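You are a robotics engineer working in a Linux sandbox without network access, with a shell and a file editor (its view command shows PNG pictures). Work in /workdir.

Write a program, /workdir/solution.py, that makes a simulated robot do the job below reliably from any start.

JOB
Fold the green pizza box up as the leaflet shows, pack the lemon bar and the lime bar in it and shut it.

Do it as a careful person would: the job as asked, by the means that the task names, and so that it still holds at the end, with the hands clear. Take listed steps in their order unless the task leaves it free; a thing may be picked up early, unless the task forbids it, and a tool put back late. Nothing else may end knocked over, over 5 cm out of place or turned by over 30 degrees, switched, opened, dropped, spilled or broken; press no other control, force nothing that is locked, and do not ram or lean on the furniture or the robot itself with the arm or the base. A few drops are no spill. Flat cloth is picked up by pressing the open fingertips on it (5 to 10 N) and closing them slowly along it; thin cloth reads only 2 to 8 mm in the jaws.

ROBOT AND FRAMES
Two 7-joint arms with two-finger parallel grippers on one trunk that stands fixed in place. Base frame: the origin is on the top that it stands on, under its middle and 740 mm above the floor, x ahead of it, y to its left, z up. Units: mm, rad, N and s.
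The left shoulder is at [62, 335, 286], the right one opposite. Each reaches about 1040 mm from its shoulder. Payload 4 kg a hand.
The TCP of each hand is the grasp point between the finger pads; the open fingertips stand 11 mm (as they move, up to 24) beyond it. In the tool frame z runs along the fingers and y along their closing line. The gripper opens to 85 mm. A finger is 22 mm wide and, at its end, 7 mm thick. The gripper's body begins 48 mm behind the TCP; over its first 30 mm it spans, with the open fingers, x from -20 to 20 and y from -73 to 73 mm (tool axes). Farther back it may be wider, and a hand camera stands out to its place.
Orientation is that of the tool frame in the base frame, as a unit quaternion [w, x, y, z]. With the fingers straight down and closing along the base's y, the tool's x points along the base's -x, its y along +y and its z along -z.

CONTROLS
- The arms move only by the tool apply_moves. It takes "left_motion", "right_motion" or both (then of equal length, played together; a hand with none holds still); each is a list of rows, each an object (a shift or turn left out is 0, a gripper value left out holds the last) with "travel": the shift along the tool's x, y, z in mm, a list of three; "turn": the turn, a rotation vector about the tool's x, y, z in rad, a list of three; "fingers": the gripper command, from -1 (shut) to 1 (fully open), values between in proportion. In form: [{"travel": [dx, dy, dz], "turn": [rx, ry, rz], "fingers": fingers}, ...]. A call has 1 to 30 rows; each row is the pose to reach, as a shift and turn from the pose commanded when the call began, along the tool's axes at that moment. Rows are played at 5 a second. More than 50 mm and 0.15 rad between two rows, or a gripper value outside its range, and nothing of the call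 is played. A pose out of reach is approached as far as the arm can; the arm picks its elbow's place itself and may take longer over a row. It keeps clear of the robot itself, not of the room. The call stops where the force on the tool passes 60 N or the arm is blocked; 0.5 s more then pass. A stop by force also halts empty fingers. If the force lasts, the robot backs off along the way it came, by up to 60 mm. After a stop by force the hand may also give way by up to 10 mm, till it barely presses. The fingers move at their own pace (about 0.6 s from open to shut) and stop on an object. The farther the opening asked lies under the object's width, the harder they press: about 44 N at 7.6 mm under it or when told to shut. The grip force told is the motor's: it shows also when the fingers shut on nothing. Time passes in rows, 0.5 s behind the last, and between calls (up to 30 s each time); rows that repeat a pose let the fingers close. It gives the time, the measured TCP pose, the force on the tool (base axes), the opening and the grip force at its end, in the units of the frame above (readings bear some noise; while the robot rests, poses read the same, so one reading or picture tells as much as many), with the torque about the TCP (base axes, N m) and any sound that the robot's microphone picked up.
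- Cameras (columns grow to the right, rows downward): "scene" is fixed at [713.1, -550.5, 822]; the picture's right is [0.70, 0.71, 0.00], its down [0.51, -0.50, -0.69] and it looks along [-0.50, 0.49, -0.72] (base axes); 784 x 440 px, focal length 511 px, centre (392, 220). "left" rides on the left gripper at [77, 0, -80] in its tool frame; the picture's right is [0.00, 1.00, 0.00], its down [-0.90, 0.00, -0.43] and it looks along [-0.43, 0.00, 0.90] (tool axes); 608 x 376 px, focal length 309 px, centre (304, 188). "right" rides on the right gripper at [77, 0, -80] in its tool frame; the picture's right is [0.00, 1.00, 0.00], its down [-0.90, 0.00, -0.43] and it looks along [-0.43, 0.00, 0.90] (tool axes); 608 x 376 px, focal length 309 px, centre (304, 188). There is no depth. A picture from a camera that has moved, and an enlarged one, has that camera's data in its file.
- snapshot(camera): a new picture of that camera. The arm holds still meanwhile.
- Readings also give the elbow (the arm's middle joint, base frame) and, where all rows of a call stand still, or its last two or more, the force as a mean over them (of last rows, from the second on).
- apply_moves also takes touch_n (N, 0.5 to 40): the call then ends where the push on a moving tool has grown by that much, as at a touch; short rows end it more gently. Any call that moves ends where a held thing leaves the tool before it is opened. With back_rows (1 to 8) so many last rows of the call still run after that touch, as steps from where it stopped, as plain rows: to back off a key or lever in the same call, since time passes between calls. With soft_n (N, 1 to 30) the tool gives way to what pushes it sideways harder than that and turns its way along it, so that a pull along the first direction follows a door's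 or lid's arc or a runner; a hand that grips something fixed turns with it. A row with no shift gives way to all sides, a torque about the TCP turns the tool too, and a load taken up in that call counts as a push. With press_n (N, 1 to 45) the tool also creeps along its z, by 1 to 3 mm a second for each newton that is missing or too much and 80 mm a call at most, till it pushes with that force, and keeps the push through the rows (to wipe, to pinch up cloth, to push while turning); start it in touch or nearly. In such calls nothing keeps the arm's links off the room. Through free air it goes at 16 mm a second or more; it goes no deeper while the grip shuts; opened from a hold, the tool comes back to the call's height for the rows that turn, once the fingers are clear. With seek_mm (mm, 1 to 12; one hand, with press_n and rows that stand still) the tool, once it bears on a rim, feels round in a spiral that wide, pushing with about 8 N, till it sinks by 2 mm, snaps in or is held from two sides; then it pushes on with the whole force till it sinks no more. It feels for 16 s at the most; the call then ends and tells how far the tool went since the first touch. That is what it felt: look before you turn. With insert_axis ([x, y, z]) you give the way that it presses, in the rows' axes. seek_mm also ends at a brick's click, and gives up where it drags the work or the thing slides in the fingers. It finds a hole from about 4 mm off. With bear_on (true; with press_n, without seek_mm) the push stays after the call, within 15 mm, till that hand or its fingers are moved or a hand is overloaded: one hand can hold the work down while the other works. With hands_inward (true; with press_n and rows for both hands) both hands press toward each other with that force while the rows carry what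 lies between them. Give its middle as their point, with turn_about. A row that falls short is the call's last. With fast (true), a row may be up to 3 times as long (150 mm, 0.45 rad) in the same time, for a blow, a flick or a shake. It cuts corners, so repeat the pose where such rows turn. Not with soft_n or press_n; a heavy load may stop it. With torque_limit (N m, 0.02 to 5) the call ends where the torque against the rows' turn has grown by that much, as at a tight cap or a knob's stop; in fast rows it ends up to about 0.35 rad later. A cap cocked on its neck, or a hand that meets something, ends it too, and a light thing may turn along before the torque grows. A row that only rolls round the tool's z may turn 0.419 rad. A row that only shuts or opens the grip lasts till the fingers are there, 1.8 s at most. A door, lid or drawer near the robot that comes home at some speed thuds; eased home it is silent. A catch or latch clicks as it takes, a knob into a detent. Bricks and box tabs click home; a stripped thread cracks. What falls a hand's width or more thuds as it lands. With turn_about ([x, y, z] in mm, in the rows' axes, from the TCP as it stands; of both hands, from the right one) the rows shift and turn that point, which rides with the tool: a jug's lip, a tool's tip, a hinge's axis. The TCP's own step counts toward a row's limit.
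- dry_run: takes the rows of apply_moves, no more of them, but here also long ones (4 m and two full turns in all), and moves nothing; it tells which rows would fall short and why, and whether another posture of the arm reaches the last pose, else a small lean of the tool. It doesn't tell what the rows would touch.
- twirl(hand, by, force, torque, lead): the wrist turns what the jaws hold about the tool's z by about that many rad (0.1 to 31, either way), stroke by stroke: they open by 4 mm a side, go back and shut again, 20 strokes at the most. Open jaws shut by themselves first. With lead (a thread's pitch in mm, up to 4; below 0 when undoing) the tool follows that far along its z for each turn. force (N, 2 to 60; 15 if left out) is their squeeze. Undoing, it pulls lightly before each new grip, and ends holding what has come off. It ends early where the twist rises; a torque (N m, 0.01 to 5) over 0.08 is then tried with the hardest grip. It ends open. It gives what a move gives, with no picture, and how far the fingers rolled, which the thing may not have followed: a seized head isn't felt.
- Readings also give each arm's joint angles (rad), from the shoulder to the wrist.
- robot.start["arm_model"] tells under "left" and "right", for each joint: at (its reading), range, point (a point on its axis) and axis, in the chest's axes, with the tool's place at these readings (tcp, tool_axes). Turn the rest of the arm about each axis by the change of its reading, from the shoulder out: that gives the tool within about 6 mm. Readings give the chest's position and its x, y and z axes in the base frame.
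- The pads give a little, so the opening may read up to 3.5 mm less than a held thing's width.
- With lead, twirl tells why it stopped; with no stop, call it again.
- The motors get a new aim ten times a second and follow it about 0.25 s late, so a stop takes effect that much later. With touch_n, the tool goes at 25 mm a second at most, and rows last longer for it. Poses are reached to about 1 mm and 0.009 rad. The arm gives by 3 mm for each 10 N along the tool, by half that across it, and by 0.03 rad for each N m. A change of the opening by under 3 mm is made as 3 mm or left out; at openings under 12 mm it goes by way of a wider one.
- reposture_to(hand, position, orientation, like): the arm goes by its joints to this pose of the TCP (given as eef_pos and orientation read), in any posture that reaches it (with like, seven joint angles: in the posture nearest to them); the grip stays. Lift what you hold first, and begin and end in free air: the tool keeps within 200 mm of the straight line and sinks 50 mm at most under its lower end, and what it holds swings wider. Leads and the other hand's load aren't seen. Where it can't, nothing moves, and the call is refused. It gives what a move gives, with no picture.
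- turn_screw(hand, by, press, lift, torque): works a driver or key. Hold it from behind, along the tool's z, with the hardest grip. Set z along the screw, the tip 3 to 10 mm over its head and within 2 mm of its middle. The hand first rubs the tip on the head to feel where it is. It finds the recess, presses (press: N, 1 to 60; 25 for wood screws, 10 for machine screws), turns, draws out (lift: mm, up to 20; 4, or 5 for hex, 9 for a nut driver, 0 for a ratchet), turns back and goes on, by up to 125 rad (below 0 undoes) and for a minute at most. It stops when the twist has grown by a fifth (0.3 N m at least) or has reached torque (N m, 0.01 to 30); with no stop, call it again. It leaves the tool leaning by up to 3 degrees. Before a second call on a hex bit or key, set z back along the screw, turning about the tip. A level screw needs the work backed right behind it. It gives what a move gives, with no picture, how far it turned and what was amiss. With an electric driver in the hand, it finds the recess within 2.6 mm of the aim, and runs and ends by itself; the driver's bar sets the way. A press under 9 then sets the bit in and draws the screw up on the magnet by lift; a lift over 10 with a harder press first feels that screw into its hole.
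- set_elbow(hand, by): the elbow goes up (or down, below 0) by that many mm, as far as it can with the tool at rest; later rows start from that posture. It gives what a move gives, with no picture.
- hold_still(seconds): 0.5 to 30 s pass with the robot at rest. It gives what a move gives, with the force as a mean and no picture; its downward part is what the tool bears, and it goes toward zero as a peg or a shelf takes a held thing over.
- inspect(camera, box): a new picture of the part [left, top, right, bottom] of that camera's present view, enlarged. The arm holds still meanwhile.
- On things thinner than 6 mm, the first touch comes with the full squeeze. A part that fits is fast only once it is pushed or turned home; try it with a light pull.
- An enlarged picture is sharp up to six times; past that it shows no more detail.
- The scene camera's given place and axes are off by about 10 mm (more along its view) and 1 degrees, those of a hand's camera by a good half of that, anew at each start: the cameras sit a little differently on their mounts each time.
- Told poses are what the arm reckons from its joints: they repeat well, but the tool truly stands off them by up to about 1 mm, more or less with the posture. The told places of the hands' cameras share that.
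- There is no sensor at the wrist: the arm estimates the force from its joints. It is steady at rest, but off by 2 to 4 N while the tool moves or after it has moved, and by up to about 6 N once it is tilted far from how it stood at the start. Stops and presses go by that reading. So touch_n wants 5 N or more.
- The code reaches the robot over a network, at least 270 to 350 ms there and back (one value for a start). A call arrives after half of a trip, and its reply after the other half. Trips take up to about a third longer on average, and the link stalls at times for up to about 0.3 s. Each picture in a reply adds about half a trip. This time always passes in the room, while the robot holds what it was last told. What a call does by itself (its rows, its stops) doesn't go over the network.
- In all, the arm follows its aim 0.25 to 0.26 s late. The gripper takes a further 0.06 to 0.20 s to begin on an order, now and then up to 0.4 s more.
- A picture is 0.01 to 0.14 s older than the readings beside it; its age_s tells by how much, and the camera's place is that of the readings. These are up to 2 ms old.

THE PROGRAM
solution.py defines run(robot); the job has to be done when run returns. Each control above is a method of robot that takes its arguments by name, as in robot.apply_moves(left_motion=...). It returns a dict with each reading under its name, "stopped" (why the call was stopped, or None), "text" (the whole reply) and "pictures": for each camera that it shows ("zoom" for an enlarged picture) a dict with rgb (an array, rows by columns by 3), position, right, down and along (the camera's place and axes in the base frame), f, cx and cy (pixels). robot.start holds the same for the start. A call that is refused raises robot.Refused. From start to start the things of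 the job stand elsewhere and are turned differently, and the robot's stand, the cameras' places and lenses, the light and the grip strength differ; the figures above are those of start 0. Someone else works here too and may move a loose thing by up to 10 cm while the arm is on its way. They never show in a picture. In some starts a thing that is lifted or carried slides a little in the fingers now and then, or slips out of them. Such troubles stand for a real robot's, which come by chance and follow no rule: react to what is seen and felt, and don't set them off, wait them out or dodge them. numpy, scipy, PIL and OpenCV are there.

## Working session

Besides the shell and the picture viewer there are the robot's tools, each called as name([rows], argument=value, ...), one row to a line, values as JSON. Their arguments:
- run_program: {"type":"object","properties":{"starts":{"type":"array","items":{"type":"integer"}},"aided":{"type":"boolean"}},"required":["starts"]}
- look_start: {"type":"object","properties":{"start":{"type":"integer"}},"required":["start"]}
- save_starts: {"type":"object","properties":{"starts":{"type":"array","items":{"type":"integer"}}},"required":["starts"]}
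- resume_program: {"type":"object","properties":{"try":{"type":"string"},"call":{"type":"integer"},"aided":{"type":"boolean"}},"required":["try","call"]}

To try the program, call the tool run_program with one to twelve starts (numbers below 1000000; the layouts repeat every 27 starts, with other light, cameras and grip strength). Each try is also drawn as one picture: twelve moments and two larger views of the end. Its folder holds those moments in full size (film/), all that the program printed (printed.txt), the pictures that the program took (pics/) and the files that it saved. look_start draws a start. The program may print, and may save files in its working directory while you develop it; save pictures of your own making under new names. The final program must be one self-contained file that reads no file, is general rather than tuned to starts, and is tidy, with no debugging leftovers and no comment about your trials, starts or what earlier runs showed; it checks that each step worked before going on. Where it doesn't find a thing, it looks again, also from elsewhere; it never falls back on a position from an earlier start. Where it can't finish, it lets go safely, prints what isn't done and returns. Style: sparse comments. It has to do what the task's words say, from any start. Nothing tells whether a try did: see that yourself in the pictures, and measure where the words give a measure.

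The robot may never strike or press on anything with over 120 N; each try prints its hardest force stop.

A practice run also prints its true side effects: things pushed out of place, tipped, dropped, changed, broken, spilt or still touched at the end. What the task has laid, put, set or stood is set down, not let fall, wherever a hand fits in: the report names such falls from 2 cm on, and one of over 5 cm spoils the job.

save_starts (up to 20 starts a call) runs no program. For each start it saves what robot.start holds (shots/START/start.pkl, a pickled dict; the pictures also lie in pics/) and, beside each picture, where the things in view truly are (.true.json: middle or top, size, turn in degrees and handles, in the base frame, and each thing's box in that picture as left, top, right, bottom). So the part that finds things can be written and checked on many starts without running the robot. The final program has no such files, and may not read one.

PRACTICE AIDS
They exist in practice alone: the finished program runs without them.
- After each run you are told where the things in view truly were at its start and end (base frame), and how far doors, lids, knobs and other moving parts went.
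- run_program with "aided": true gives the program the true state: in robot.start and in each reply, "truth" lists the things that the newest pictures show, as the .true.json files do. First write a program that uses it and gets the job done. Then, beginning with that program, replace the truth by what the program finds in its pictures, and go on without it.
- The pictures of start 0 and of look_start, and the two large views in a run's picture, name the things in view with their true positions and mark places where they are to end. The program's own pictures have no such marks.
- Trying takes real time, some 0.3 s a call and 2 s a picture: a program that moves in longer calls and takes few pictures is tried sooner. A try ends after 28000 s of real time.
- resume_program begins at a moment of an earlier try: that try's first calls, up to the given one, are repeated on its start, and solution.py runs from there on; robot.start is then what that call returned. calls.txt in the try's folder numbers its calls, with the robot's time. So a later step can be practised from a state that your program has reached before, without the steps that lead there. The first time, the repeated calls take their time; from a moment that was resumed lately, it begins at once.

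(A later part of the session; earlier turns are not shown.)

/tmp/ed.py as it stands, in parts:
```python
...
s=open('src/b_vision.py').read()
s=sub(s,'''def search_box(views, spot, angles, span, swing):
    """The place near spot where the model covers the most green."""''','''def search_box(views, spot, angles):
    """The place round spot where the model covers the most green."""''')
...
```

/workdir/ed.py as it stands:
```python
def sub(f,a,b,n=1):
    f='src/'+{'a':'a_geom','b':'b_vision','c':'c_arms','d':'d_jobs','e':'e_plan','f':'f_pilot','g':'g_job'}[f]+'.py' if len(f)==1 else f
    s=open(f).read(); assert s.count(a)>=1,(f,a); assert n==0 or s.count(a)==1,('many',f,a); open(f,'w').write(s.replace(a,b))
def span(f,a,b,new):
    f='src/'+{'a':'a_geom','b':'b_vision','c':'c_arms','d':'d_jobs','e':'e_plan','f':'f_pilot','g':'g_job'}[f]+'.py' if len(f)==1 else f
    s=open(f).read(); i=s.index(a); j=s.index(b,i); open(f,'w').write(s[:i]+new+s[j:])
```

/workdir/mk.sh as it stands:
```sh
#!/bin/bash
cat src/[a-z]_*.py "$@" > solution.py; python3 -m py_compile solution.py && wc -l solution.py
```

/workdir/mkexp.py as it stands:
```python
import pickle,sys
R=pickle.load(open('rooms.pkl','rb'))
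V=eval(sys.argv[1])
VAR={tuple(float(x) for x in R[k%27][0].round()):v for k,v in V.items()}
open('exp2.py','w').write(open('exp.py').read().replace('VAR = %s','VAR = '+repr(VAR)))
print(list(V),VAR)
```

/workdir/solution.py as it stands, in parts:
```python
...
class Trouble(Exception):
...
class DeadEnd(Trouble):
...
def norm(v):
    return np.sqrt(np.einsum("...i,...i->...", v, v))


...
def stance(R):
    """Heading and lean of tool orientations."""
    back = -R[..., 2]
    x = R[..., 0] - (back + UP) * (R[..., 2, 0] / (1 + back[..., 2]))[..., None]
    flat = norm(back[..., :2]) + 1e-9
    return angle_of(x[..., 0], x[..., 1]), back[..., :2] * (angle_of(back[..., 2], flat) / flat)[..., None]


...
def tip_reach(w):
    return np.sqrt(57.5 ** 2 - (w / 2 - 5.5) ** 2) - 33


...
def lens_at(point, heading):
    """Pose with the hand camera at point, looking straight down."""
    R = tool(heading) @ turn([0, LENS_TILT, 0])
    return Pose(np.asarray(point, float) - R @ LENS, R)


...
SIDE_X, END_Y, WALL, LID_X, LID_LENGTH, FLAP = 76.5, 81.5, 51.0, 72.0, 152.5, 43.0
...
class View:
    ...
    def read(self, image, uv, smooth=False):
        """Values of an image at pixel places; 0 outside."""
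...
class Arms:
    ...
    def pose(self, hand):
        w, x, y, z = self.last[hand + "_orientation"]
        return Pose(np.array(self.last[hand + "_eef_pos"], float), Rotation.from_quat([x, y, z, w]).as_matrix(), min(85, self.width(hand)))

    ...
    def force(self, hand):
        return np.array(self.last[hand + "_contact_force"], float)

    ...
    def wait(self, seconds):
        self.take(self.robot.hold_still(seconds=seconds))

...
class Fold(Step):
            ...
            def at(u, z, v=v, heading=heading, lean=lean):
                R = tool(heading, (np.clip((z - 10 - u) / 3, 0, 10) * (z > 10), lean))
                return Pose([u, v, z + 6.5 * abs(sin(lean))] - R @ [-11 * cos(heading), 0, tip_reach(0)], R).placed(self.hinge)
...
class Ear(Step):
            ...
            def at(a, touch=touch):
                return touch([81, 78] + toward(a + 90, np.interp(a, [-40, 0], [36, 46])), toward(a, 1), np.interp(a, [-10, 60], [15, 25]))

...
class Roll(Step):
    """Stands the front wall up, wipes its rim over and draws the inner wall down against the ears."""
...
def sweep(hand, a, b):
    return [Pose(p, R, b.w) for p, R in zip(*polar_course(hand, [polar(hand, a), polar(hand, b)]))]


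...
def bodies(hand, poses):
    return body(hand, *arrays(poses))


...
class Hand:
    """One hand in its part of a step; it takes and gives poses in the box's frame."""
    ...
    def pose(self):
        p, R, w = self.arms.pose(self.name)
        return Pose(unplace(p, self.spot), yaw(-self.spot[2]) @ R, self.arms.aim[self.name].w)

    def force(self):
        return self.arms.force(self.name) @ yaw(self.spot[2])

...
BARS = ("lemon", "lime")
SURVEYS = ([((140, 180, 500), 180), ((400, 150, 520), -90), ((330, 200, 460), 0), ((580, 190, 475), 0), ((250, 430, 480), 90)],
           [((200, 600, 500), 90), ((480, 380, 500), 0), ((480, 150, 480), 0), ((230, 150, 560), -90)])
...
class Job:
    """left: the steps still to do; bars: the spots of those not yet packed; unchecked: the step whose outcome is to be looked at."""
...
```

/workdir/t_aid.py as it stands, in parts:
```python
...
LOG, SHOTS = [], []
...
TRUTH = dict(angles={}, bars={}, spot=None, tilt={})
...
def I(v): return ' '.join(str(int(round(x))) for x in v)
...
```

View /workdir/v/m.png

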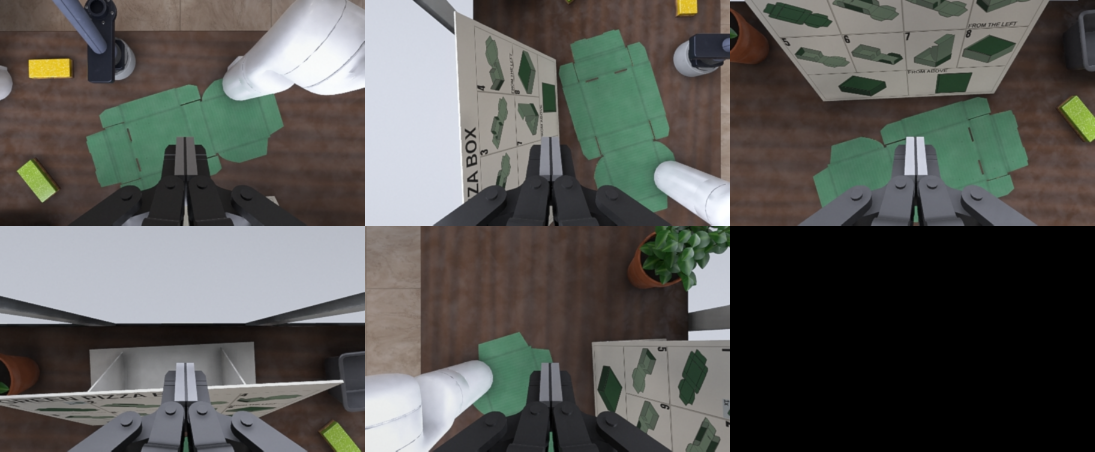

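```bash
cd /workdir && python3 - <<'E'
from ed import *
sub('g','((400, 150, 520), -90), ((330, 200, 460), 0), ((580, 190, 475), 0), ((250, 430, 480), 90)]','((400, 150, 520), -90), ((545, 200, 475), -90), ((330, 200, 460), 0), ((250, 430, 480), 90)]')
E
./mk.sh; python3 - <<'E'
exec(open('/workdir/solution.py').read())
P=[lens_at(p,h) for p,h in SURVEYS[0]]
for a,b in zip(P,P[1:]):
    rows=sweep('left',a,b); B,r,s,_=bodies('left',rows)
    print(len(rows),s.min().round(),'xmax',(B[...,0]+r).max().round(),'zmin',(B[:,:25,2]-r[:25]).min().round(),'ymin',(B[...,1]-r).min().round())
E
cat > exp.py <<'E'


VAR = %s
ROLLING = []
_go = Hand.go
def go(self, step, *poses):
    if ROLLING and Roll.FAIL and ROLLING[0] == 0 and step == 4:
        if len(poses) != len(Roll.BEND): return
        _go(self, 4, *poses[:4]); self.arms.wait(3); _go(self, 10, self.at[1](-38, 48)); raise Trouble('forced')
    if not ROLLING or step != 4: return _go(self, step, *poses)
    n = 3 if len(poses) > 8 else 99 if len(poses) == 5 else 2
    for k in range(0, len(poses), n):
        _go(self, step, *poses[k:k + n])
        q = self.pose(); ln = stance(q.R)[1]; e = q.p + q.R @ [-11 * np.sign(q.R[1, 0]), 0, tip_reach(0)]; A = TRUTH['angles']
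        LOG.append(f"ROLL [{A.get('front', 0):.0f} {A.get('rim', 0):.0f} {A.get('inner', 0):.0f}] e({-END_Y - e[1]:.0f} {e[2]:.0f}) F({I(self.force()[1:])})")
Hand.go = go
_perf = Roll.perform
def perform(self, angles, attempt, *hands):
    LOG.append(f'ROLL try{attempt}'); ROLLING.append(attempt)
    try: _perf(self, angles, attempt, *hands)
    finally: ROLLING.clear()
Roll.perform = perform
_survey = Job.survey
def survey(self):
    _survey(self)
    Roll.FAIL = VAR[min(VAR, key=lambda s: norm(np.array(s) - self.spot))]
_adv = Job.advance
def advance(self):
    if any(isinstance(s, Roll) and n >= 3 and s in self.left for s, n in self.tries.items()): raise DeadEnd('enough')
    if Roll.FAIL and not any(isinstance(s, Lock) for s in self.left): raise DeadEnd('enough')
    _adv(self)
Job.survey, Job.advance = survey, advance
E
python3 mkexp.py "{69:0,70:0,59:0,57:0,76:0,83:0,66:1,71:1,50:1,78:1}" && ./mk.sh t_aid.py exp2.py
```

```text
2034 solution.py
17 14.0 xmax 463.0 zmin 373.0 ymin 117.0
6 48.0 xmax 608.0 zmin 347.0 ymin 140.0
26 53.0 xmax 601.0 zmin 332.0 ymin 78.0
17 39.0 xmax 347.0 zmin 333.0 ymin 145.0
[69, 70, 59, 57, 76, 83, 66, 71, 50, 78] {(217.0, 116.0, 17.0): 0, (48.0, 151.0, 2.0): 0, (51.0, 180.0, 5.0): 0, (202.0, -124.0, -158.0): 0, (215.0, -148.0, 186.0): 0, (166.0, 52.0, -17.0): 0, (189.0, -113.0, 193.0): 1, (187.0, 109.0, -3.0): 1, (179.0, 78.0, 35.0): 1, (233.0, -164.0, -180.0): 1}
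2158 solution.py
```

run_program(starts=[69,70,59,57,76,83,66,71,50,78], aided=true)

```text
start 69: the program ran to its end; ended at 754 s after 355 calls; force stops 0; side effects: none; picture: runs/089_start69/film.png
truly, at the start (base frame, mm): green pizza box middle [217.0, 118.0, 2.0], turned 17.0 degrees; lemon bar middle [22.0, -172.0, 10.0], turned -178.0 degrees; green pizza box inside top [216.0, 120.0, 3.0], turned 17.0 degrees; lime bar middle [317.0, -205.0, 10.0], turned 129.0 degrees; loaf tin middle [495.0, -280.0, 35.0], turned -84.0 degrees; leaflet middle [467.0, 216.0, 133.0], turned -87.0 degrees; green pizza box right side middle [315.0, 148.0, 2.0], turned to -0.0 degrees (shut 90.0, open 0.0); green pizza box right back ear middle [284.0, 250.0, 2.0], turned to 0.0 degrees (shut 90.0, open 0.0); green pizza box right front ear middle [346.0, 45.0, 2.0], turned to -0.0 degrees (shut 90.0, open 0.0); green pizza box inner wall middle [264.0, -39.0, 2.0], turned to 0.0 degrees (shut 90.0, open 0.0); green pizza box back wall middle [186.0, 221.0, 2.0], turned to -0.0 degrees (shut 90.0, open 0.0); green pizza box front wall middle [248.0, 15.0, 2.0], turned to -0.0 degrees (shut 90.0, open 0.0); green pizza box right lid wing middle [243.0, 348.0, 2.0], turned to 0.0 degrees (shut 90.0, open 0.0); green pizza box wall top middle [256.0, -12.0, 2.0], turned to -0.0 degrees (shut 90.0, open 0.0); green pizza box lid middle [156.0, 318.0, 2.0], turned to 0.0 degrees (shut 90.0, open 0.0); green pizza box left side middle [119.0, 89.0, 2.0], turned to -0.0 degrees (shut 90.0, open 0.0)
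truly, at the end (base frame, mm): green pizza box lid middle [168.0, -135.0, 50.0], turned to 91.5 degrees (shut 90.0, open 0.0); green pizza box back wall middle [183.0, -60.0, 27.0], turned to 90.4 degrees (shut 90.0, open 0.0); green pizza box right lid wing middle [239.0, -152.0, 30.0], turned to 88.1 degrees (shut 90.0, open 0.0); green pizza box left lid wing middle [96.0, -123.0, 30.0], turned to 87.9 degrees (shut 90.0, open 0.0); green pizza box right side middle [241.0, -154.0, 27.0], turned to 91.2 degrees (shut 90.0, open 0.0); green pizza box left side middle [92.0, -125.0, 27.0], turned to 89.7 degrees (shut 90.0, open 0.0); green pizza box wall top middle [152.0, -216.0, 53.0], turned to 79.0 degrees (shut 90.0, open 0.0); green pizza box inner wall middle [152.0, -213.0, 29.0], turned to 100.0 degrees (shut 90.0, open 0.0); green pizza box front wall middle [151.0, -220.0, 27.0], turned to 89.6 degrees (shut 90.0, open 0.0); loaf tin middle [495.0, -280.0, 35.0], turned -84.0 degrees; leaflet middle [467.0, 216.0, 133.0], turned -87.0 degrees
truly, parts that move: green pizza box right side turns from 90 (shut) to 0 (open) degrees: -0 at the start, -0.1 to 159.1 on the way, 91.2 at the end; green pizza box right back ear turns from 90 (shut) to 0 (open) degrees: 0 at the start, -72.7 to 157.8 on the way, 90.3 at the end; green pizza box right front ear turns from 90 (shut) to 0 (open) degrees: -0 at the start, -72.7 to 156.3 on the way, 89.6 at the end; green pizza box inner wall turns from 90 (shut) to 0 (open) degrees: 0 at the start, 0 to 110.2 on the way, 100 at the end; green pizza box back wall turns from 90 (shut) to 0 (open) degrees: -0 at the start, -3.9 to 90.5 on the way, 90.4 at the end; green pizza box front wall turns from 90 (shut) to 0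 (open) degrees: -0 at the start, -0 to 90 on the way, 89.6 at the end; green pizza box right lid wing turns from 90 (shut) to 0 (open) degrees: 0 at the start, -0.1 to 105.4 on the way, 88.1 at the end; green pizza box wall top turns from 90 (shut) to 0 (open) degrees: -0 at the start, -0 to 80.9 on the way, 79 at the end
The box is folded, holds both bars and is shut.

start 70: the program ran to its end; ended at 1182 s after 550 calls; force stops 0; side effects: none; picture: runs/089_start70/film.png
truly, at the start (base frame, mm): green pizza box middle [48.0, 151.0, 2.0], turned 2.0 degrees; green pizza box inside top [48.0, 152.0, 3.0], turned 2.0 degrees; lime bar middle [263.0, -208.0, 10.0], turned -58.0 degrees; loaf tin middle [445.0, -230.0, 35.0], turned -84.0 degrees; leaflet middle [357.0, 196.0, 133.0], turned -87.0 degrees; green pizza box right front ear middle [154.0, 46.0, 2.0], turned to -0.0 degrees (shut 90.0, open 0.0); green pizza box right side middle [151.0, 154.0, 2.0], turned to -0.0 degrees (shut 90.0, open 0.0)
truly, at the end (base frame, mm): green pizza box inside top [210.0, -205.0, 3.0], turned -26.0 degrees; green pizza box back wall middle [245.0, -133.0, 27.0], turned to 90.5 degrees (shut 90.0, open 0.0); green pizza box lid middle [211.0, -202.0, 50.0], turned to 91.5 degrees (shut 90.0, open 0.0); loaf tin middle [445.0, -230.0, 35.0], turned -84.0 degrees; green pizza box right lid wing middle [276.0, -236.0, 30.0], turned to 88.0 degrees (shut 90.0, open 0.0); green pizza box right side middle [278.0, -240.0, 27.0], turned to 90.3 degrees (shut 90.0, open 0.0); green pizza box left lid wing middle [145.0, -173.0, 30.0], turned to 88.0 degrees (shut 90.0, open 0.0); green pizza box left side middle [141.0, -173.0,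 27.0], turned to 90.3 degrees (shut 90.0, open 0.0); green pizza box wall top middle [175.0, -277.0, 53.0], turned to 79.5 degrees (shut 90.0, open 0.0); leaflet middle [357.0, 196.0, 133.0], turned -87.0 degrees; green pizza box inner wall middle [177.0, -274.0, 29.0], turned to 99.6 degrees (shut 90.0, open 0.0); green pizza box front wall middle [174.0, -280.0, 27.0], turned to 89.5 degrees (shut 90.0, open 0.0)
truly, parts that move: green pizza box right front ear turns from 90 (shut) to 0 (open) degrees: -0 at the start, -64.2 to 154.8 on the way, 89.6 at the end; green pizza box right side turns from 90 (shut) to 0 (open) degrees: -0 at the start, -0.1 to 156.5 on the way, 90.3 at the end; green pizza box right back ear turns from 90 (shut) to 0 (open) degrees: 0 at the start, -64.1 to 155.2 on the way, 90 at the end; green pizza box back wall turns from 90 (shut) to 0 (open) degrees: -0 at the start, -2.6 to 90.5 on the way, 90.5 at the end; green pizza box front wall turns from 90 (shut) to 0 (open) degrees: -0 at the start, -0.2 to 90.5 on the way, 89.5 at the end; green pizza box right lid wing turns from 90 (shut) to 0 (open) degrees: 0 at the start, -0.1 to 105 on the way, 88 at the end; green pizza box wall top turns from 90 (shut) to 0 (open) degrees: -0 at the start, -0 to 80.8 on the way, 79.5 at the end; green pizza box inner wall turns from 90 (shut) to 0 (open) degrees: 0 at the start, 0 to 110.2 on the way, 99.6 at the end
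The box is folded, holds both bars and is shut.

start 59: the program ran to its end; ended at 1072 s after 504 calls; force stops 0; side effects: none; picture: runs/089_start59/film.png
truly, at the start (base frame, mm): green pizza box middle [50.0, 179.0, 2.0], turned 5.0 degrees; lemon bar middle [18.0, -181.0, 10.0], turned 175.0 degrees; green pizza box inside top [50.0, 180.0, 3.0], turned 5.0 degrees; lime bar middle [272.0, -172.0, 10.0], turned 82.0 degrees; leaflet middle [343.0, 239.0, 133.0], turned -86.0 degrees; loaf tin middle [445.0, -230.0, 35.0], turned -84.0 degrees; green pizza box right side middle [152.0, 187.0, 2.0], turned to -0.0 degrees (shut 90.0, open 0.0); green pizza box right front ear middle [161.0, 80.0, 2.0], turned to -0.0 degrees (shut 90.0, open 0.0)
truly, at the end (base frame, mm): green pizza box inside top [164.0, -161.0, 3.0], turned -12.0 degrees; green pizza box left lid wing middle [93.0, -145.0, 30.0], turned to 88.0 degrees (shut 90.0, open 0.0); green pizza box left side middle [88.0, -146.0, 27.0], turned to 90.0 degrees (shut 90.0, open 0.0); green pizza box right lid wing middle [235.0, -176.0, 30.0], turned to 87.9 degrees (shut 90.0, open 0.0); green pizza box back wall middle [180.0, -83.0, 27.0], turned to 90.5 degrees (shut 90.0, open 0.0); green pizza box lid middle [164.0, -158.0, 50.0], turned to 91.3 degrees (shut 90.0, open 0.0); green pizza box right side middle [238.0, -179.0, 27.0], turned to 89.8 degrees (shut 90.0, open 0.0); green pizza box wall top middle [147.0, -239.0, 53.0], turned to 78.9 degrees (shut 90.0, open 0.0); loaf tin middle [445.0, -230.0, 35.0], turned -84.0 degrees; green pizza box lid flap middle [149.0, -228.0, 27.0], turned to 101.2 degrees (shut 90.0, open 0.0); green pizza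 box inner wall middle [148.0, -236.0, 29.0], turned to 100.2 degrees (shut 90.0, open 0.0); green pizza box front wall middle [146.0, -242.0, 27.0], turned to 89.6 degrees (shut 90.0, open 0.0); leaflet middle [343.0, 239.0, 133.0], turned -86.0 degrees
truly, parts that move: green pizza box right side turns from 90 (shut) to 0 (open) degrees: -0 at the start, -0.1 to 154.7 on the way, 89.8 at the end; green pizza box right front ear turns from 90 (shut) to 0 (open) degrees: -0 at the start, -58.4 to 153.3 on the way, 89.6 at the end; green pizza box right back ear turns from 90 (shut) to 0 (open) degrees: 0 at the start, -58.3 to 160.1 on the way, 91.3 at the end; green pizza box front wall turns from 90 (shut) to 0 (open) degrees: -0 at the start, -0.1 to 90.5 on the way, 89.6 at the end; green pizza box back wall turns from 90 (shut) to 0 (open) degrees: -0 at the start, -2.5 to 90.5 on the way, 90.5 at the end; green pizza box wall top turns from 90 (shut) to 0 (open) degrees: -0 at the start, -0 to 80.2 on the way, 78.9 at the end; green pizza box inner wall turns from 90 (shut) to 0 (open) degrees: 0 at the start, 0 to 109.7 on the way, 100.2 at the end; green pizza box right lid wing turns from 90 (shut) to 0 (open) degrees: 0 at the start, 0 to 104.2 on the way, 87.9 at the end
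The box is folded, holds both bars and is shut.

start 57: the program ran to its end; ended at 470 s after 229 calls; force stops 0; side effects: none; picture: runs/089_start57/film.png
truly, at the start (base frame, mm): green pizza box middle [202.0, -124.0, 2.0], turned -158.0 degrees; lemon bar middle [236.0, 179.0, 10.0], turned -165.0 degrees; green pizza box inside top [203.0, -126.0, 3.0], turned -158.0 degrees; lime bar middle [-1.0, 116.0, 10.0], turned -96.0 degrees; green pizza box left back ear middle [337.0, -185.0, 2.0], turned to 0.0 degrees (shut 90.0, open 0.0); green pizza box left side middle [297.0, -86.0, 2.0], turned to -0.0 degrees (shut 90.0, open 0.0); green pizza box left lid wing middle [368.0, -287.0, 2.0], turned to 0.0 degrees (shut 90.0, open 0.0); green pizza box left front ear middle [256.0, 14.0, 2.0], turned to -0.0 degrees (shut 90.0, open 0.0); green pizza box back wall middle [243.0, -224.0, 2.0], turned to -0.0 degrees (shut 90.0, open 0.0); green pizza box lid middle [282.0, -318.0, 2.0], turned to -0.0 degrees (shut 90.0, open 0.0); green pizza box front wall middle [162.0, -25.0, 2.0], turned to -0.0 degrees (shut 90.0, open 0.0); green pizza box wall top middle [151.0, 2.0, 2.0], turned to -0.0 degrees (shut 90.0, open 0.0); green pizza box lid flap middle [318.0, -408.0, 2.0], turned to 0.0 degrees (shut 90.0, open 0.0); green pizza box right back ear middle [148.0, -262.0, 2.0], turned to 0.0 degrees (shut 90.0, open 0.0); green pizza box inner wall middle [140.0, 28.0, 2.0], turned to -0.0 degrees (shut 90.0, open 0.0); green pizza box right side middle [108.0, -163.0, 2.0], turned to -0.0 degrees (shut 90.0, open 0.0)
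truly, at the end (base frame, mm): green pizza box middle [226.0, 5.0, 2.0], turned -179.0 degrees; lemon bar middle [240.0, 300.0, 10.0], turned 90.0 degrees; green pizza box inside top [226.0, 3.0, 3.0], turned -179.0 degrees; lime bar middle [-1.0, 116.0, 10.0], turned -96.0 degrees; green pizza box wall top middle [225.0, 83.0, 53.0], turned to 81.1 degrees (shut 90.0, open 0.0); green pizza box inner wall middle [225.0, 79.0, 28.0], turned to 98.0 degrees (shut 90.0, open 0.0); green pizza box front wall middle [225.0, 87.0, 27.0], turned to 89.5 degrees (shut 90.0, open 0.0); green pizza box right side middle [149.0, 4.0, 27.0], turned to 90.1 degrees (shut 90.0, open 0.0); green pizza box left side middle [302.0, 5.0, 27.0], turned to 90.0 degrees (shut 90.0, open 0.0); green pizza box left back ear middle [274.0, -73.0, 27.0], turned to 89.4 degrees (shut 90.0, open 0.0); green pizza box right back ear middle [179.0, -75.0, 27.0], turned to 87.3 degrees (shut 90.0, open 0.0); green pizza box back wall middle [227.0, -103.0, 2.0], turned to -0.4 degrees (shut 90.0, open 0.0); green pizza box lid middle [228.0, -205.0, 2.0], turned to 0.3 degrees (shut 90.0, open 0.0); green pizza box right lid wing middle [136.0, -209.0, 2.0], turned to 0.4 degrees (shut 90.0, open 0.0); green pizza box left lid wing middle [319.0, -207.0, 2.0], turned to 0.6 degrees (shut 90.0, open 0.0); green pizza box lid flap middle [229.0, -302.0, 2.0], turned to 0.2 degrees (shut 90.0, open 0.0)
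truly, parts that move: green pizza box left back ear turns from 90 (shut) to 0 (open) degrees: 0 at the start, -67.7 to 156.1 on the way, 89.4 at the end; green pizza box left side turns from 90 (shut) to 0 (open) degrees: -0 at the start, -0.1 to 157.6 on the way, 90 at the end; green pizza box left lid wing turns from 90 (shut) to 0 (open) degrees: 0 at the start, 0 to 0.6 on the way, 0.6 at the end; green pizza box left front ear turns from 90 (shut) to 0 (open) degrees: -0 at the start, -67.7 to 158.7 on the way, 89.6 at the end; green pizza box back wall turns from 90 (shut) to 0 (open) degrees: -0 at the start, -4 to 0.2 on the way, -0.4 at the end; green pizza box lid turns from 90 (shut) to 0 (open) degrees: -0 at the start, -0.2 to 3.4 on the way, 0.3 at the end; green pizza box front wall turns from 90 (shut) to 0 (open) degrees: -0 at the start, -0.5 to 90.5 on the way, 89.5 at the end; green pizza box wall top turns from 90 (shut) to 0 (open) degrees: -0 at the start, -0.1 to 81.1 on the way, 81.1 at the end
Stopped: enough
Not done: folding up a wing, folding up a flap, raising the back wall, packing the bars, bringing the lid down, shutting the lid

start 76: the program ran to its end; ended at 953 s after 469 calls; force stops 0; side effects: none; picture: runs/089_start76/film.png
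truly, at the start (base frame, mm): green pizza box middle [215.0, -148.0, 2.0], turned -174.0 degrees; lemon bar middle [206.0, 187.0, 10.0], turned -61.0 degrees; green pizza box inside top [215.0, -150.0, 3.0], turned -174.0 degrees; lime bar middle [199.0, 90.0, 10.0], turned 93.0 degrees; green pizza box left lid wing middle [329.0, -349.0, 2.0], turned to 0.0 degrees (shut 90.0, open 0.0); green pizza box left back ear middle [328.0, -243.0, 2.0], turned to 0.0 degrees (shut 90.0, open 0.0); green pizza box lid middle [238.0, -356.0, 2.0], turned to 0.0 degrees (shut 90.0, open 0.0); green pizza box left side middle [316.0, -137.0, 2.0], turned to -0.0 degrees (shut 90.0, open 0.0); green pizza box left front ear middle [304.0, -30.0, 2.0], turned to -0.0 degrees (shut 90.0, open 0.0); green pizza box back wall middle [227.0, -255.0, 2.0], turned to -0.0 degrees (shut 90.0, open 0.0); green pizza box lid flap middle [248.0, -453.0, 2.0], turned to 0.0 degrees (shut 90.0, open 0.0); green pizza box inner wall middle [197.0, 15.0, 2.0], turned to -0.0 degrees (shut 90.0, open 0.0); green pizza box wall top middle [200.0, -13.0, 2.0], turned to -0.0 degrees (shut 90.0, open 0.0); green pizza box front wall middle [203.0, -42.0, 2.0], turned to -0.0 degrees (shut 90.0, open 0.0); green pizza box right lid wing middle [147.0, -370.0, 2.0], turned to 0.0 degrees (shut 90.0, open 0.0); green pizza box right back ear middle [125.0, -266.0, 2.0], turned to 0.0 degrees (shut 90.0, open 0.0)
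truly, at the end (base frame, mm): green pizza box inside top [237.0, 90.0, 3.0], turned 178.0 degrees; green pizza box left lid wing middle [310.0, 88.0, 30.0], turned to 88.0 degrees (shut 90.0, open 0.0); green pizza box left side middle [314.0, 90.0, 27.0], turned to 89.9 degrees (shut 90.0, open 0.0); green pizza box lid middle [237.0, 87.0, 50.0], turned to 91.7 degrees (shut 90.0, open 0.0); green pizza box wall top middle [240.0, 170.0, 53.0], turned to 79.9 degrees (shut 90.0, open 0.0); green pizza box inner wall middle [240.0, 167.0, 29.0], turned to 99.1 degrees (shut 90.0, open 0.0); green pizza box lid flap middle [239.0, 159.0, 26.0], turned to 100.8 degrees (shut 90.0, open 0.0); green pizza box front wall middle [240.0, 174.0, 27.0], turned to 89.5 degrees (shut 90.0, open 0.0); green pizza box back wall middle [235.0, 11.0, 27.0], turned to 90.5 degrees (shut 90.0, open 0.0); green pizza box right lid wing middle [165.0, 92.0, 30.0], turned to 87.9 degrees (shut 90.0, open 0.0); green pizza box right side middle [161.0, 94.0, 27.0], turned to 89.6 degrees (shut 90.0, open 0.0)
truly, parts that move: green pizza box left lid wing turns from 90 (shut) to 0 (open) degrees: 0 at the start, -0.2 to 105.2 on the way, 88 at the end; green pizza box left back ear turns from 90 (shut) to 0 (open) degrees: 0 at the start, -71 to 156.6 on the way, 90 at the end; green pizza box lid turns from 90 (shut) to 0 (open) degrees: 0 at the start, -0.7 to 91.7 on the way, 91.7 at the end; green pizza box left side turns from 90 (shut) to 0 (open) degrees: -0 at the start, -0.1 to 158.6 on the way, 89.9 at the end; green pizza box left front ear turns from 90 (shut) to 0 (open) degrees: -0 at the start, -71.1 to 157.1 on the way, 89.6 at the end; green pizza box back wall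 turns from 90 (shut) to 0 (open) degrees: -0 at the start, -3.3 to 90.5 on the way, 90.5 at the end; green pizza box lid flap turns from 90 (shut) to 0 (open) degrees: 0 at the start, -0.1 to 171.8 on the way, 100.8 at the end; green pizza box inner wall turns from 90 (shut) to 0 (open) degrees: -0 at the start, -0.2 to 110.6 on the way, 99.1 at the end
The box is folded, holds both bars and is shut.

start 83: the program ran to its end; ended at 865 s after 416 calls; force stops 0; side effects: none; picture: runs/089_start83/film.png
truly, at the start (base frame, mm): green pizza box middle [166.0, 53.0, 2.0], turned -17.0 degrees; lemon bar middle [26.0, -195.0, 10.0], turned 34.0 degrees; green pizza box inside top [166.0, 55.0, 3.0], turned -17.0 degrees; lime bar middle [173.0, -292.0, 10.0], turned -170.0 degrees; loaf tin middle [495.0, -280.0, 35.0], turned -84.0 degrees; leaflet middle [440.0, 133.0, 133.0], turned -93.0 degrees; green pizza box right side middle [264.0, 24.0, 2.0], turned to -0.0 degrees (shut 90.0, open 0.0); green pizza box right back ear middle [294.0, 127.0, 2.0], turned to 0.0 degrees (shut 90.0, open 0.0); green pizza box right front ear middle [233.0, -79.0, 2.0], turned to -0.0 degrees (shut 90.0, open 0.0)
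truly, at the end (base frame, mm): green pizza box back wall middle [225.0, -25.0, 27.0], turned to 90.5 degrees (shut 90.0, open 0.0); green pizza box lid middle [227.0, -102.0, 50.0], turned to 91.2 degrees (shut 90.0, open 0.0); green pizza box right lid wing middle [299.0, -103.0, 31.0], turned to 87.9 degrees (shut 90.0, open 0.0); green pizza box right side middle [303.0, -105.0, 27.0], turned to 89.4 degrees (shut 90.0, open 0.0); green pizza box left lid wing middle [154.0, -106.0, 31.0], turned to 87.9 degrees (shut 90.0, open 0.0); green pizza box left side middle [150.0, -108.0, 27.0], turned to 89.4 degrees (shut 90.0, open 0.0); leaflet middle [440.0, 133.0, 133.0], turned -93.0 degrees; green pizza box wall top middle [228.0, -185.0, 53.0], turned to 79.1 degrees (shut 90.0, open 0.0); green pizza box lid flap middle [228.0, -173.0, 28.0], turned to 101.2 degrees (shut 90.0, open 0.0); green pizza box inner wall middle [228.0, -181.0, 29.0], turned to 99.9 degrees (shut 90.0, open 0.0); green pizza box front wall middle [228.0, -188.0, 27.0], turned to 89.6 degrees (shut 90.0, open 0.0); green pizza box left front ear middle [181.0, -186.0, 27.0], turned to 89.6 degrees (shut 90.0, open 0.0); loaf tin middle [495.0, -280.0, 35.0], turned -84.0 degrees
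truly, parts that move: green pizza box right side turns from 90 (shut) to 0 (open) degrees: -0 at the start, -0 to 157.7 on the way, 89.4 at the end; green pizza box right back ear turns from 90 (shut) to 0 (open) degrees: 0 at the start, -67.9 to 160.6 on the way, 91.8 at the end; green pizza box right front ear turns from 90 (shut) to 0 (open) degrees: -0 at the start, -66.3 to 157.8 on the way, 89.6 at the end; green pizza box back wall turns from 90 (shut) to 0 (open) degrees: -0 at the start, -4 to 90.5 on the way, 90.5 at the end; green pizza box left back ear turns from 90 (shut) to 0 (open) degrees: 0 at the start, -64.4 to 157 on the way, 90 at the end; green pizza box lid turns from 90 (shut) to 0 (open) degrees: 0 at the start, -0.7 to 91.2 on the way, 91.2 at the end; green pizza box left lid wing turns from 90 (shut) to 0 (open) degrees: 0 at the start, 0 to 103.9 on the way, 87.9 at the end; green pizza box left side turns from 90 (shut) to 0 (open) degrees: -0 at the start, -0.1 to 156.6 on the way, 89.4 at the end
The box is folded, holds both bars and is shut.

start 66: the program ran to its end; ended at 589 s after 285 calls; force stops 0; side effects: none; picture: runs/089_start66/film.png
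truly, at the start (base frame, mm): green pizza box middle [188.0, -116.0, 2.0], turned -167.0 degrees; lemon bar middle [226.0, 226.0, 10.0], turned -40.0 degrees; green pizza box inside top [189.0, -117.0, 3.0], turned -167.0 degrees; lime bar middle [115.0, 125.0, 10.0], turned -11.0 degrees; green pizza box left back ear middle [312.0, -196.0, 2.0], turned to 0.0 degrees (shut 90.0, open 0.0); green pizza box left side middle [288.0, -92.0, 2.0], turned to -0.0 degrees (shut 90.0, open 0.0); green pizza box left front ear middle [263.0, 12.0, 2.0], turned to -0.0 degrees (shut 90.0, open 0.0); green pizza box left lid wing middle [326.0, -301.0, 2.0], turned to 0.0 degrees (shut 90.0, open 0.0); green pizza box back wall middle [213.0, -220.0, 2.0], turned to -0.0 degrees (shut 90.0, open 0.0); green pizza box lid middle [236.0, -319.0, 2.0], turned to 0.0 degrees (shut 90.0, open 0.0); green pizza box front wall middle [164.0, -11.0, 2.0], turned to -0.0 degrees (shut 90.0, open 0.0); green pizza box wall top middle [157.0, 17.0, 2.0], turned to -0.0 degrees (shut 90.0, open 0.0); green pizza box inner wall middle [151.0, 45.0, 2.0], turned to 0.0 degrees (shut 90.0, open 0.0)
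truly, at the end (base frame, mm): green pizza box middle [260.0, -64.0, 2.0], turned 168.0 degrees; lemon bar middle [226.0, 226.0, 10.0], turned -40.0 degrees; green pizza box inside top [260.0, -66.0, 3.0], turned 168.0 degrees; lime bar middle [80.0, 140.0, 10.0], turned -60.0 degrees; green pizza box wall top middle [277.0, 13.0, 53.0], turned to 80.8 degrees (shut 90.0, open 0.0); green pizza box inner wall middle [276.0, 9.0, 28.0], turned to 98.3 degrees (shut 90.0, open 0.0); green pizza box front wall middle [277.0, 16.0, 27.0], turned to 89.5 degrees (shut 90.0, open 0.0); green pizza box right front ear middle [230.0, 23.0, 27.0], turned to 89.6 degrees (shut 90.0, open 0.0); green pizza box right side middle [185.0, -48.0, 27.0], turned to 90.2 degrees (shut 90.0, open 0.0); green pizza box left side middle [334.0, -80.0, 27.0], turned to 91.4 degrees (shut 90.0, open 0.0); green pizza box right back ear middle [197.0, -130.0, 27.0], turned to 89.9 degrees (shut 90.0, open 0.0); green pizza box left back ear middle [290.0, -150.0, 27.0], turned to 89.7 degrees (shut 90.0, open 0.0); green pizza box back wall middle [237.0, -169.0, 2.0], turned to -0.4 degrees (shut 90.0, open 0.0); green pizza box lid middle [216.0, -268.0, 2.0], turned to 0.3 degrees (shut 90.0, open 0.0); green pizza box right lid wing middle [125.0, -252.0, 2.0], turned to 0.3 degrees (shut 90.0, open 0.0); green pizza box left lid wing middle [305.0, -291.0, 2.0], turned to 0.6 degrees (shut 90.0, open 0.0)
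truly, parts that move: green pizza box left back ear turns from 90 (shut) to 0 (open) degrees: 0 at the start, -68 to 156.8 on the way, 89.7 at the end; green pizza box left side turns from 90 (shut) to 0 (open) degrees: -0 at the start, -0.1 to 157.7 on the way, 91.4 at the end; green pizza box left front ear turns from 90 (shut) to 0 (open) degrees: -0 at the start, -68.1 to 157.5 on the way, 89.6 at the end; green pizza box left lid wing turns from 90 (shut) to 0 (open) degrees: 0 at the start, 0 to 0.6 on the way, 0.6 at the end; green pizza box back wall turns from 90 (shut) to 0 (open) degrees: -0 at the start, -3.7 to 0.2 on the way, -0.4 at the end; green pizza box lid turns from 90 (shut) to 0 (open) degrees: 0 at the start, -0.6 to 3.5 on the way, 0.3 at the end; green pizza box front wall turns from 90 (shut) to 0 (open) degrees: -0 at the start, -0.1 to 90.5 on the way, 89.5 at the end; green pizza box wall top turns from 90 (shut) to 0 (open) degrees: -0 at the start, -0.5 to 82.7 on the way, 80.8 at the end
Stopped: enough
Not done: folding up a wing, folding up a flap, raising the back wall, packing the bars, bringing the lid down, shutting the lid

start 71: the program ran to its end; ended at 714 s after 337 calls; force stops 1, the hardest at 61 N; side effects: none; picture: runs/089_start71/film.png
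truly, at the start (base frame, mm): green pizza box middle [187.0, 111.0, 2.0], turned -3.0 degrees; lemon bar middle [45.0, -147.0, 10.0], turned 51.0 degrees; green pizza box inside top [188.0, 112.0, 3.0], turned -3.0 degrees; lime bar middle [212.0, -126.0, 10.0], turned 83.0 degrees; leaflet middle [428.0, 165.0, 133.0], turned -89.0 degrees; loaf tin middle [445.0, -230.0, 35.0], turned -84.0 degrees; green pizza box right side middle [289.0, 106.0, 2.0], turned to -0.0 degrees (shut 90.0, open 0.0); green pizza box right back ear middle [294.0, 212.0, 2.0], turned to 0.0 degrees (shut 90.0, open 0.0); green pizza box right front ear middle [284.0, -2.0, 2.0], turned to -0.0 degrees (shut 90.0, open 0.0); green pizza box right lid wing middle [289.0, 319.0, 2.0], turned to 0.0 degrees (shut 90.0, open 0.0); green pizza box back wall middle [193.0, 218.0, 2.0], turned to -0.0 degrees (shut 90.0, open 0.0); green pizza box front wall middle [182.0, 4.0, 2.0], turned to -0.0 degrees (shut 90.0, open 0.0); green pizza box lid middle [198.0, 320.0, 2.0], turned to 0.0 degrees (shut 90.0, open 0.0); green pizza box wall top middle [181.0, -25.0, 2.0], turned to -0.0 degrees (shut 90.0, open 0.0); green pizza box inner wall middle [179.0, -54.0, 2.0], turned to 0.0 degrees (shut 90.0, open 0.0)
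truly, at the end (base frame, mm): green pizza box middle [211.0, -56.0, 2.0], turned 13.0 degrees; lemon bar middle [45.0, -147.0, 10.0], turned 51.0 degrees; green pizza box inside top [211.0, -54.0, 3.0], turned 13.0 degrees; lime bar middle [204.0, -340.0, 10.0], turned -90.0 degrees; green pizza box wall top middle [229.0, -133.0, 53.0], turned to 80.9 degrees (shut 90.0, open 0.0); green pizza box inner wall middle [228.0, -129.0, 28.0], turned to 98.2 degrees (shut 90.0, open 0.0); green pizza box front wall middle [229.0, -136.0, 27.0], turned to 89.5 degrees (shut 90.0, open 0.0); green pizza box right front ear middle [275.0, -122.0, 27.0], turned to 89.6 degrees (shut 90.0, open 0.0); green pizza box left side middle [137.0, -73.0, 27.0], turned to 89.7 degrees (shut 90.0, open 0.0); green pizza box right side middle [286.0, -39.0, 27.0], turned to 90.0 degrees (shut 90.0, open 0.0); green pizza box right back ear middle [241.0, 31.0, 27.0], turned to 89.0 degrees (shut 90.0, open 0.0); green pizza box left back ear middle [147.0, 11.0, 27.0], turned to 88.3 degrees (shut 90.0, open 0.0); green pizza box back wall middle [188.0, 49.0, 2.0], turned to -0.0 degrees (shut 90.0, open 0.0); loaf tin middle [445.0, -230.0, 35.0], turned -84.0 degrees; green pizza box lid middle [165.0, 148.0, 2.0], turned to 0.0 degrees (shut 90.0, open 0.0); green pizza box left lid wing middle [75.0, 131.0, 2.0], turned to 0.4 degrees (shut 90.0, open 0.0)
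truly, parts that move: green pizza box right side turns from 90 (shut) to 0 (open) degrees: -0 at the start, -0 to 158.8 on the way, 90 at the end; green pizza box right back ear turns from 90 (shut) to 0 (open) degrees: 0 at the start, -71.7 to 155.8 on the way, 89 at the end; green pizza box right front ear turns from 90 (shut) to 0 (open) degrees: -0 at the start, -71.8 to 157.1 on the way, 89.6 at the end; green pizza box right lid wing turns from 90 (shut) to 0 (open) degrees: 0 at the start, 0 to 0.6 on the way, 0.6 at the end; green pizza box back wall turns from 90 (shut) to 0 (open) degrees: -0 at the start, -3.9 to 1.6 on the way, -0 at the end; green pizza box front wall turns from 90 (shut) to 0 (open) degrees: -0 at the start, -0.1 to 91.7 on the way, 89.5 at the end; green pizza box lid turns from 90 (shut) to 0 (open) degrees: 0 at the start, -0.4 to 3.6 on the way, 0 at the end; green pizza box wall top turns from 90 (shut) to 0 (open) degrees: -0 at the start, -0.1 to 80.9 on the way, 80.9 at the end
Stopped: enough
Not done: folding up a wing, folding up a flap, raising the back wall, packing the bars, bringing the lid down, shutting the lid

start 50: the program ran to its end; ended at 539 s after 233 calls; force stops 0; side effects: none; picture: runs/089_start50/film.png
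truly, at the start (base frame, mm): green pizza box middle [179.0, 78.0, 2.0], turned 36.0 degrees; lemon bar middle [-1.0, -163.0, 10.0], turned 154.0 degrees; green pizza box inside top [178.0, 79.0, 3.0], turned 36.0 degrees; lime bar middle [140.0, -189.0, 10.0], turned 177.0 degrees; leaflet middle [477.0, 81.0, 133.0], turned -91.0 degrees; green pizza box right front ear middle [324.0, 49.0, 2.0], turned to -0.0 degrees (shut 90.0, open 0.0); green pizza box inner wall middle [275.0, -56.0, 2.0], turned to 0.0 degrees (shut 90.0, open 0.0); green pizza box wall top middle [258.0, -33.0, 2.0], turned to -0.0 degrees (shut 90.0, open 0.0); green pizza box front wall middle [241.0, -10.0, 2.0], turned to -0.0 degrees (shut 90.0, open 0.0); green pizza box right side middle [262.0, 137.0, 2.0], turned to -0.0 degrees (shut 90.0, open 0.0); loaf tin middle [495.0, -280.0, 35.0], turned -84.0 degrees; green pizza box left front ear middle [158.0, -69.0, 2.0], turned to -0.0 degrees (shut 90.0, open 0.0); green pizza box right back ear middle [200.0, 224.0, 2.0], turned to 0.0 degrees (shut 90.0, open 0.0); green pizza box left side middle [96.0, 18.0, 2.0], turned to -0.0 degrees (shut 90.0, open 0.0); green pizza box back wall middle [117.0, 165.0, 2.0], turned to -0.0 degrees (shut 90.0, open 0.0); green pizza box left back ear middle [34.0, 105.0, 2.0], turned to 0.0 degrees (shut 90.0, open 0.0)
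truly, at the end (base frame, mm): green pizza box middle [213.0, 85.0, 2.0], turned 11.0 degrees; lemon bar middle [-1.0, -163.0, 10.0], turned 154.0 degrees; green pizza box inside top [212.0, 87.0, 3.0], turned 11.0 degrees; lime bar middle [140.0, -189.0, 10.0], turned 177.0 degrees; green pizza box wall top middle [228.0, 8.0, 53.0], turned to 80.9 degrees (shut 90.0, open 0.0); green pizza box inner wall middle [227.0, 12.0, 28.0], turned to 98.2 degrees (shut 90.0, open 0.0); green pizza box front wall middle [228.0, 5.0, 27.0], turned to 89.5 degrees (shut 90.0, open 0.0); green pizza box left side middle [138.0, 71.0, 27.0], turned to 91.2 degrees (shut 90.0, open 0.0); green pizza box right side middle [287.0, 100.0, 27.0], turned to 91.5 degrees (shut 90.0, open 0.0); green pizza box left back ear middle [151.0, 154.0, 26.0], turned to 87.9 degrees (shut 90.0, open 0.0); green pizza box right back ear middle [244.0, 172.0, 26.0], turned to 88.4 degrees (shut 90.0, open 0.0); green pizza box back wall middle [192.0, 191.0, 2.0], turned to -0.1 degrees (shut 90.0, open 0.0); leaflet middle [477.0, 81.0, 133.0], turned -91.0 degrees; green pizza box lid middle [173.0, 291.0, 2.0], turned to 0.0 degrees (shut 90.0, open 0.0); green pizza box left lid wing middle [82.0, 276.0, 2.0], turned to 0.3 degrees (shut 90.0, open 0.0); green pizza box right lid wing middle [262.0, 311.0, 2.0], turned to 0.6 degrees (shut 90.0, open 0.0)
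truly, parts that move: green pizza box right front ear turns from 90 (shut) to 0 (open) degrees: -0 at the start, -72.7 to 156.8 on the way, 89.6 at the end; green pizza box inner wall turns from 90 (shut) to 0 (open) degrees: 0 at the start, 0 to 111.6 on the way, 98.2 at the end; green pizza box wall top turns from 90 (shut) to 0 (open) degrees: -0 at the start, -0.1 to 80.9 on the way, 80.9 at the end; green pizza box front wall turns from 90 (shut) to 0 (open) degrees: -0 at the start, -0.2 to 90.5 on the way, 89.5 at the end; green pizza box right side turns from 90 (shut) to 0 (open) degrees: -0 at the start, -0.1 to 159.1 on the way, 91.5 at the end; green pizza box left front ear turns from 90 (shut) to 0 (open) degrees: -0 at the start, -62.5 to 156.6 on the way, 89.6 at the end; green pizza box right back ear turns from 90 (shut) to 0 (open) degrees: 0 at the start, -72.6 to 155.6 on the way, 88.4 at the end; green pizza box left side turns from 90 (shut) to 0 (open) degrees: -0 at the start, -0.1 to 156 on the way, 91.2 at the end
Stopped: enough
Not done: folding up a wing, folding up a flap, raising the back wall, packing the bars, bringing the lid down, shutting the lid

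start 78: the program ran to its end; ended at 803 s after 395 calls; force stops 0; side effects: none; picture: runs/089_start78/film.png
truly, at the start (base frame, mm): green pizza box middle [232.0, -163.0, 2.0], turned 179.0 degrees; lemon bar middle [255.0, 114.0, 10.0], turned 42.0 degrees; green pizza box inside top [232.0, -165.0, 3.0], turned 179.0 degrees; lime bar middle [124.0, 127.0, 10.0], turned -9.0 degrees; green pizza box left lid wing middle [321.0, -377.0, 2.0], turned to 0.0 degrees (shut 90.0, open 0.0); green pizza box left back ear middle [333.0, -271.0, 2.0], turned to 0.0 degrees (shut 90.0, open 0.0); green pizza box lid middle [230.0, -372.0, 2.0], turned to 0.0 degrees (shut 90.0, open 0.0); green pizza box lid flap middle [229.0, -470.0, 2.0], turned to 0.0 degrees (shut 90.0, open 0.0); green pizza box back wall middle [231.0, -270.0, 2.0], turned to -0.0 degrees (shut 90.0, open 0.0); green pizza box left front ear middle [335.0, -57.0, 2.0], turned to -0.0 degrees (shut 90.0, open 0.0); green pizza box left side middle [334.0, -164.0, 2.0], turned to -0.0 degrees (shut 90.0, open 0.0); green pizza box right lid wing middle [138.0, -375.0, 2.0], turned to 0.0 degrees (shut 90.0, open 0.0); green pizza box inner wall middle [234.0, 2.0, 2.0], turned to 0.0 degrees (shut 90.0, open 0.0)
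truly, at the end (base frame, mm): green pizza box inside top [263.0, 73.0, 3.0], turned 179.0 degrees; green pizza box lid middle [263.0, 70.0, 50.0], turned to 91.7 degrees (shut 90.0, open 0.0); green pizza box back wall middle [262.0, -7.0, 27.0], turned to 90.5 degrees (shut 90.0, open 0.0); green pizza box right lid wing middle [190.0, 73.0, 30.0], turned to 87.9 degrees (shut 90.0, open 0.0); green pizza box right side middle [186.0, 75.0, 27.0], turned to 89.8 degrees (shut 90.0, open 0.0); green pizza box wall top middle [264.0, 153.0, 53.0], turned to 79.6 degrees (shut 90.0, open 0.0); green pizza box left lid wing middle [336.0, 71.0, 30.0], turned to 88.1 degrees (shut 90.0, open 0.0); green pizza box left side middle [339.0, 73.0, 27.0], turned to 91.1 degrees (shut 90.0, open 0.0); green pizza box lid flap middle [264.0, 141.0, 26.0], turned to 101.2 degrees (shut 90.0, open 0.0); green pizza box inner wall middle [264.0, 149.0, 29.0], turned to 99.4 degrees (shut 90.0, open 0.0); green pizza box front wall middle [264.0, 156.0, 27.0], turned to 89.5 degrees (shut 90.0, open 0.0)
truly, parts that move: green pizza box left lid wing turns from 90 (shut) to 0 (open) degrees: 0 at the start, 0 to 102.6 on the way, 88.1 at the end; green pizza box left back ear turns from 90 (shut) to 0 (open) degrees: 0 at the start, -72.6 to 156 on the way, 90 at the end; green pizza box lid turns from 90 (shut) to 0 (open) degrees: 0 at the start, -0.6 to 91.7 on the way, 91.7 at the end; green pizza box lid flap turns from 90 (shut) to 0 (open) degrees: 0 at the start, 0 to 172 on the way, 101.2 at the end; green pizza box back wall turns from 90 (shut) to 0 (open) degrees: -0 at the start, -4.6 to 90.5 on the way, 90.5 at the end; green pizza box left front ear turns from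 90 (shut) to 0 (open) degrees: -0 at the start, -72.6 to 157.7 on the way, 89.6 at the end; green pizza box left side turns from 90 (shut) to 0 (open) degrees: -0 at the start, -0.1 to 159.1 on the way, 91.1 at the end; green pizza box right lid wing turns from 90 (shut) to 0 (open) degrees: 0 at the start, -0.1 to 101.7 on the way, 87.9 at the end
The box is folded, holds both bars and is shut.
```

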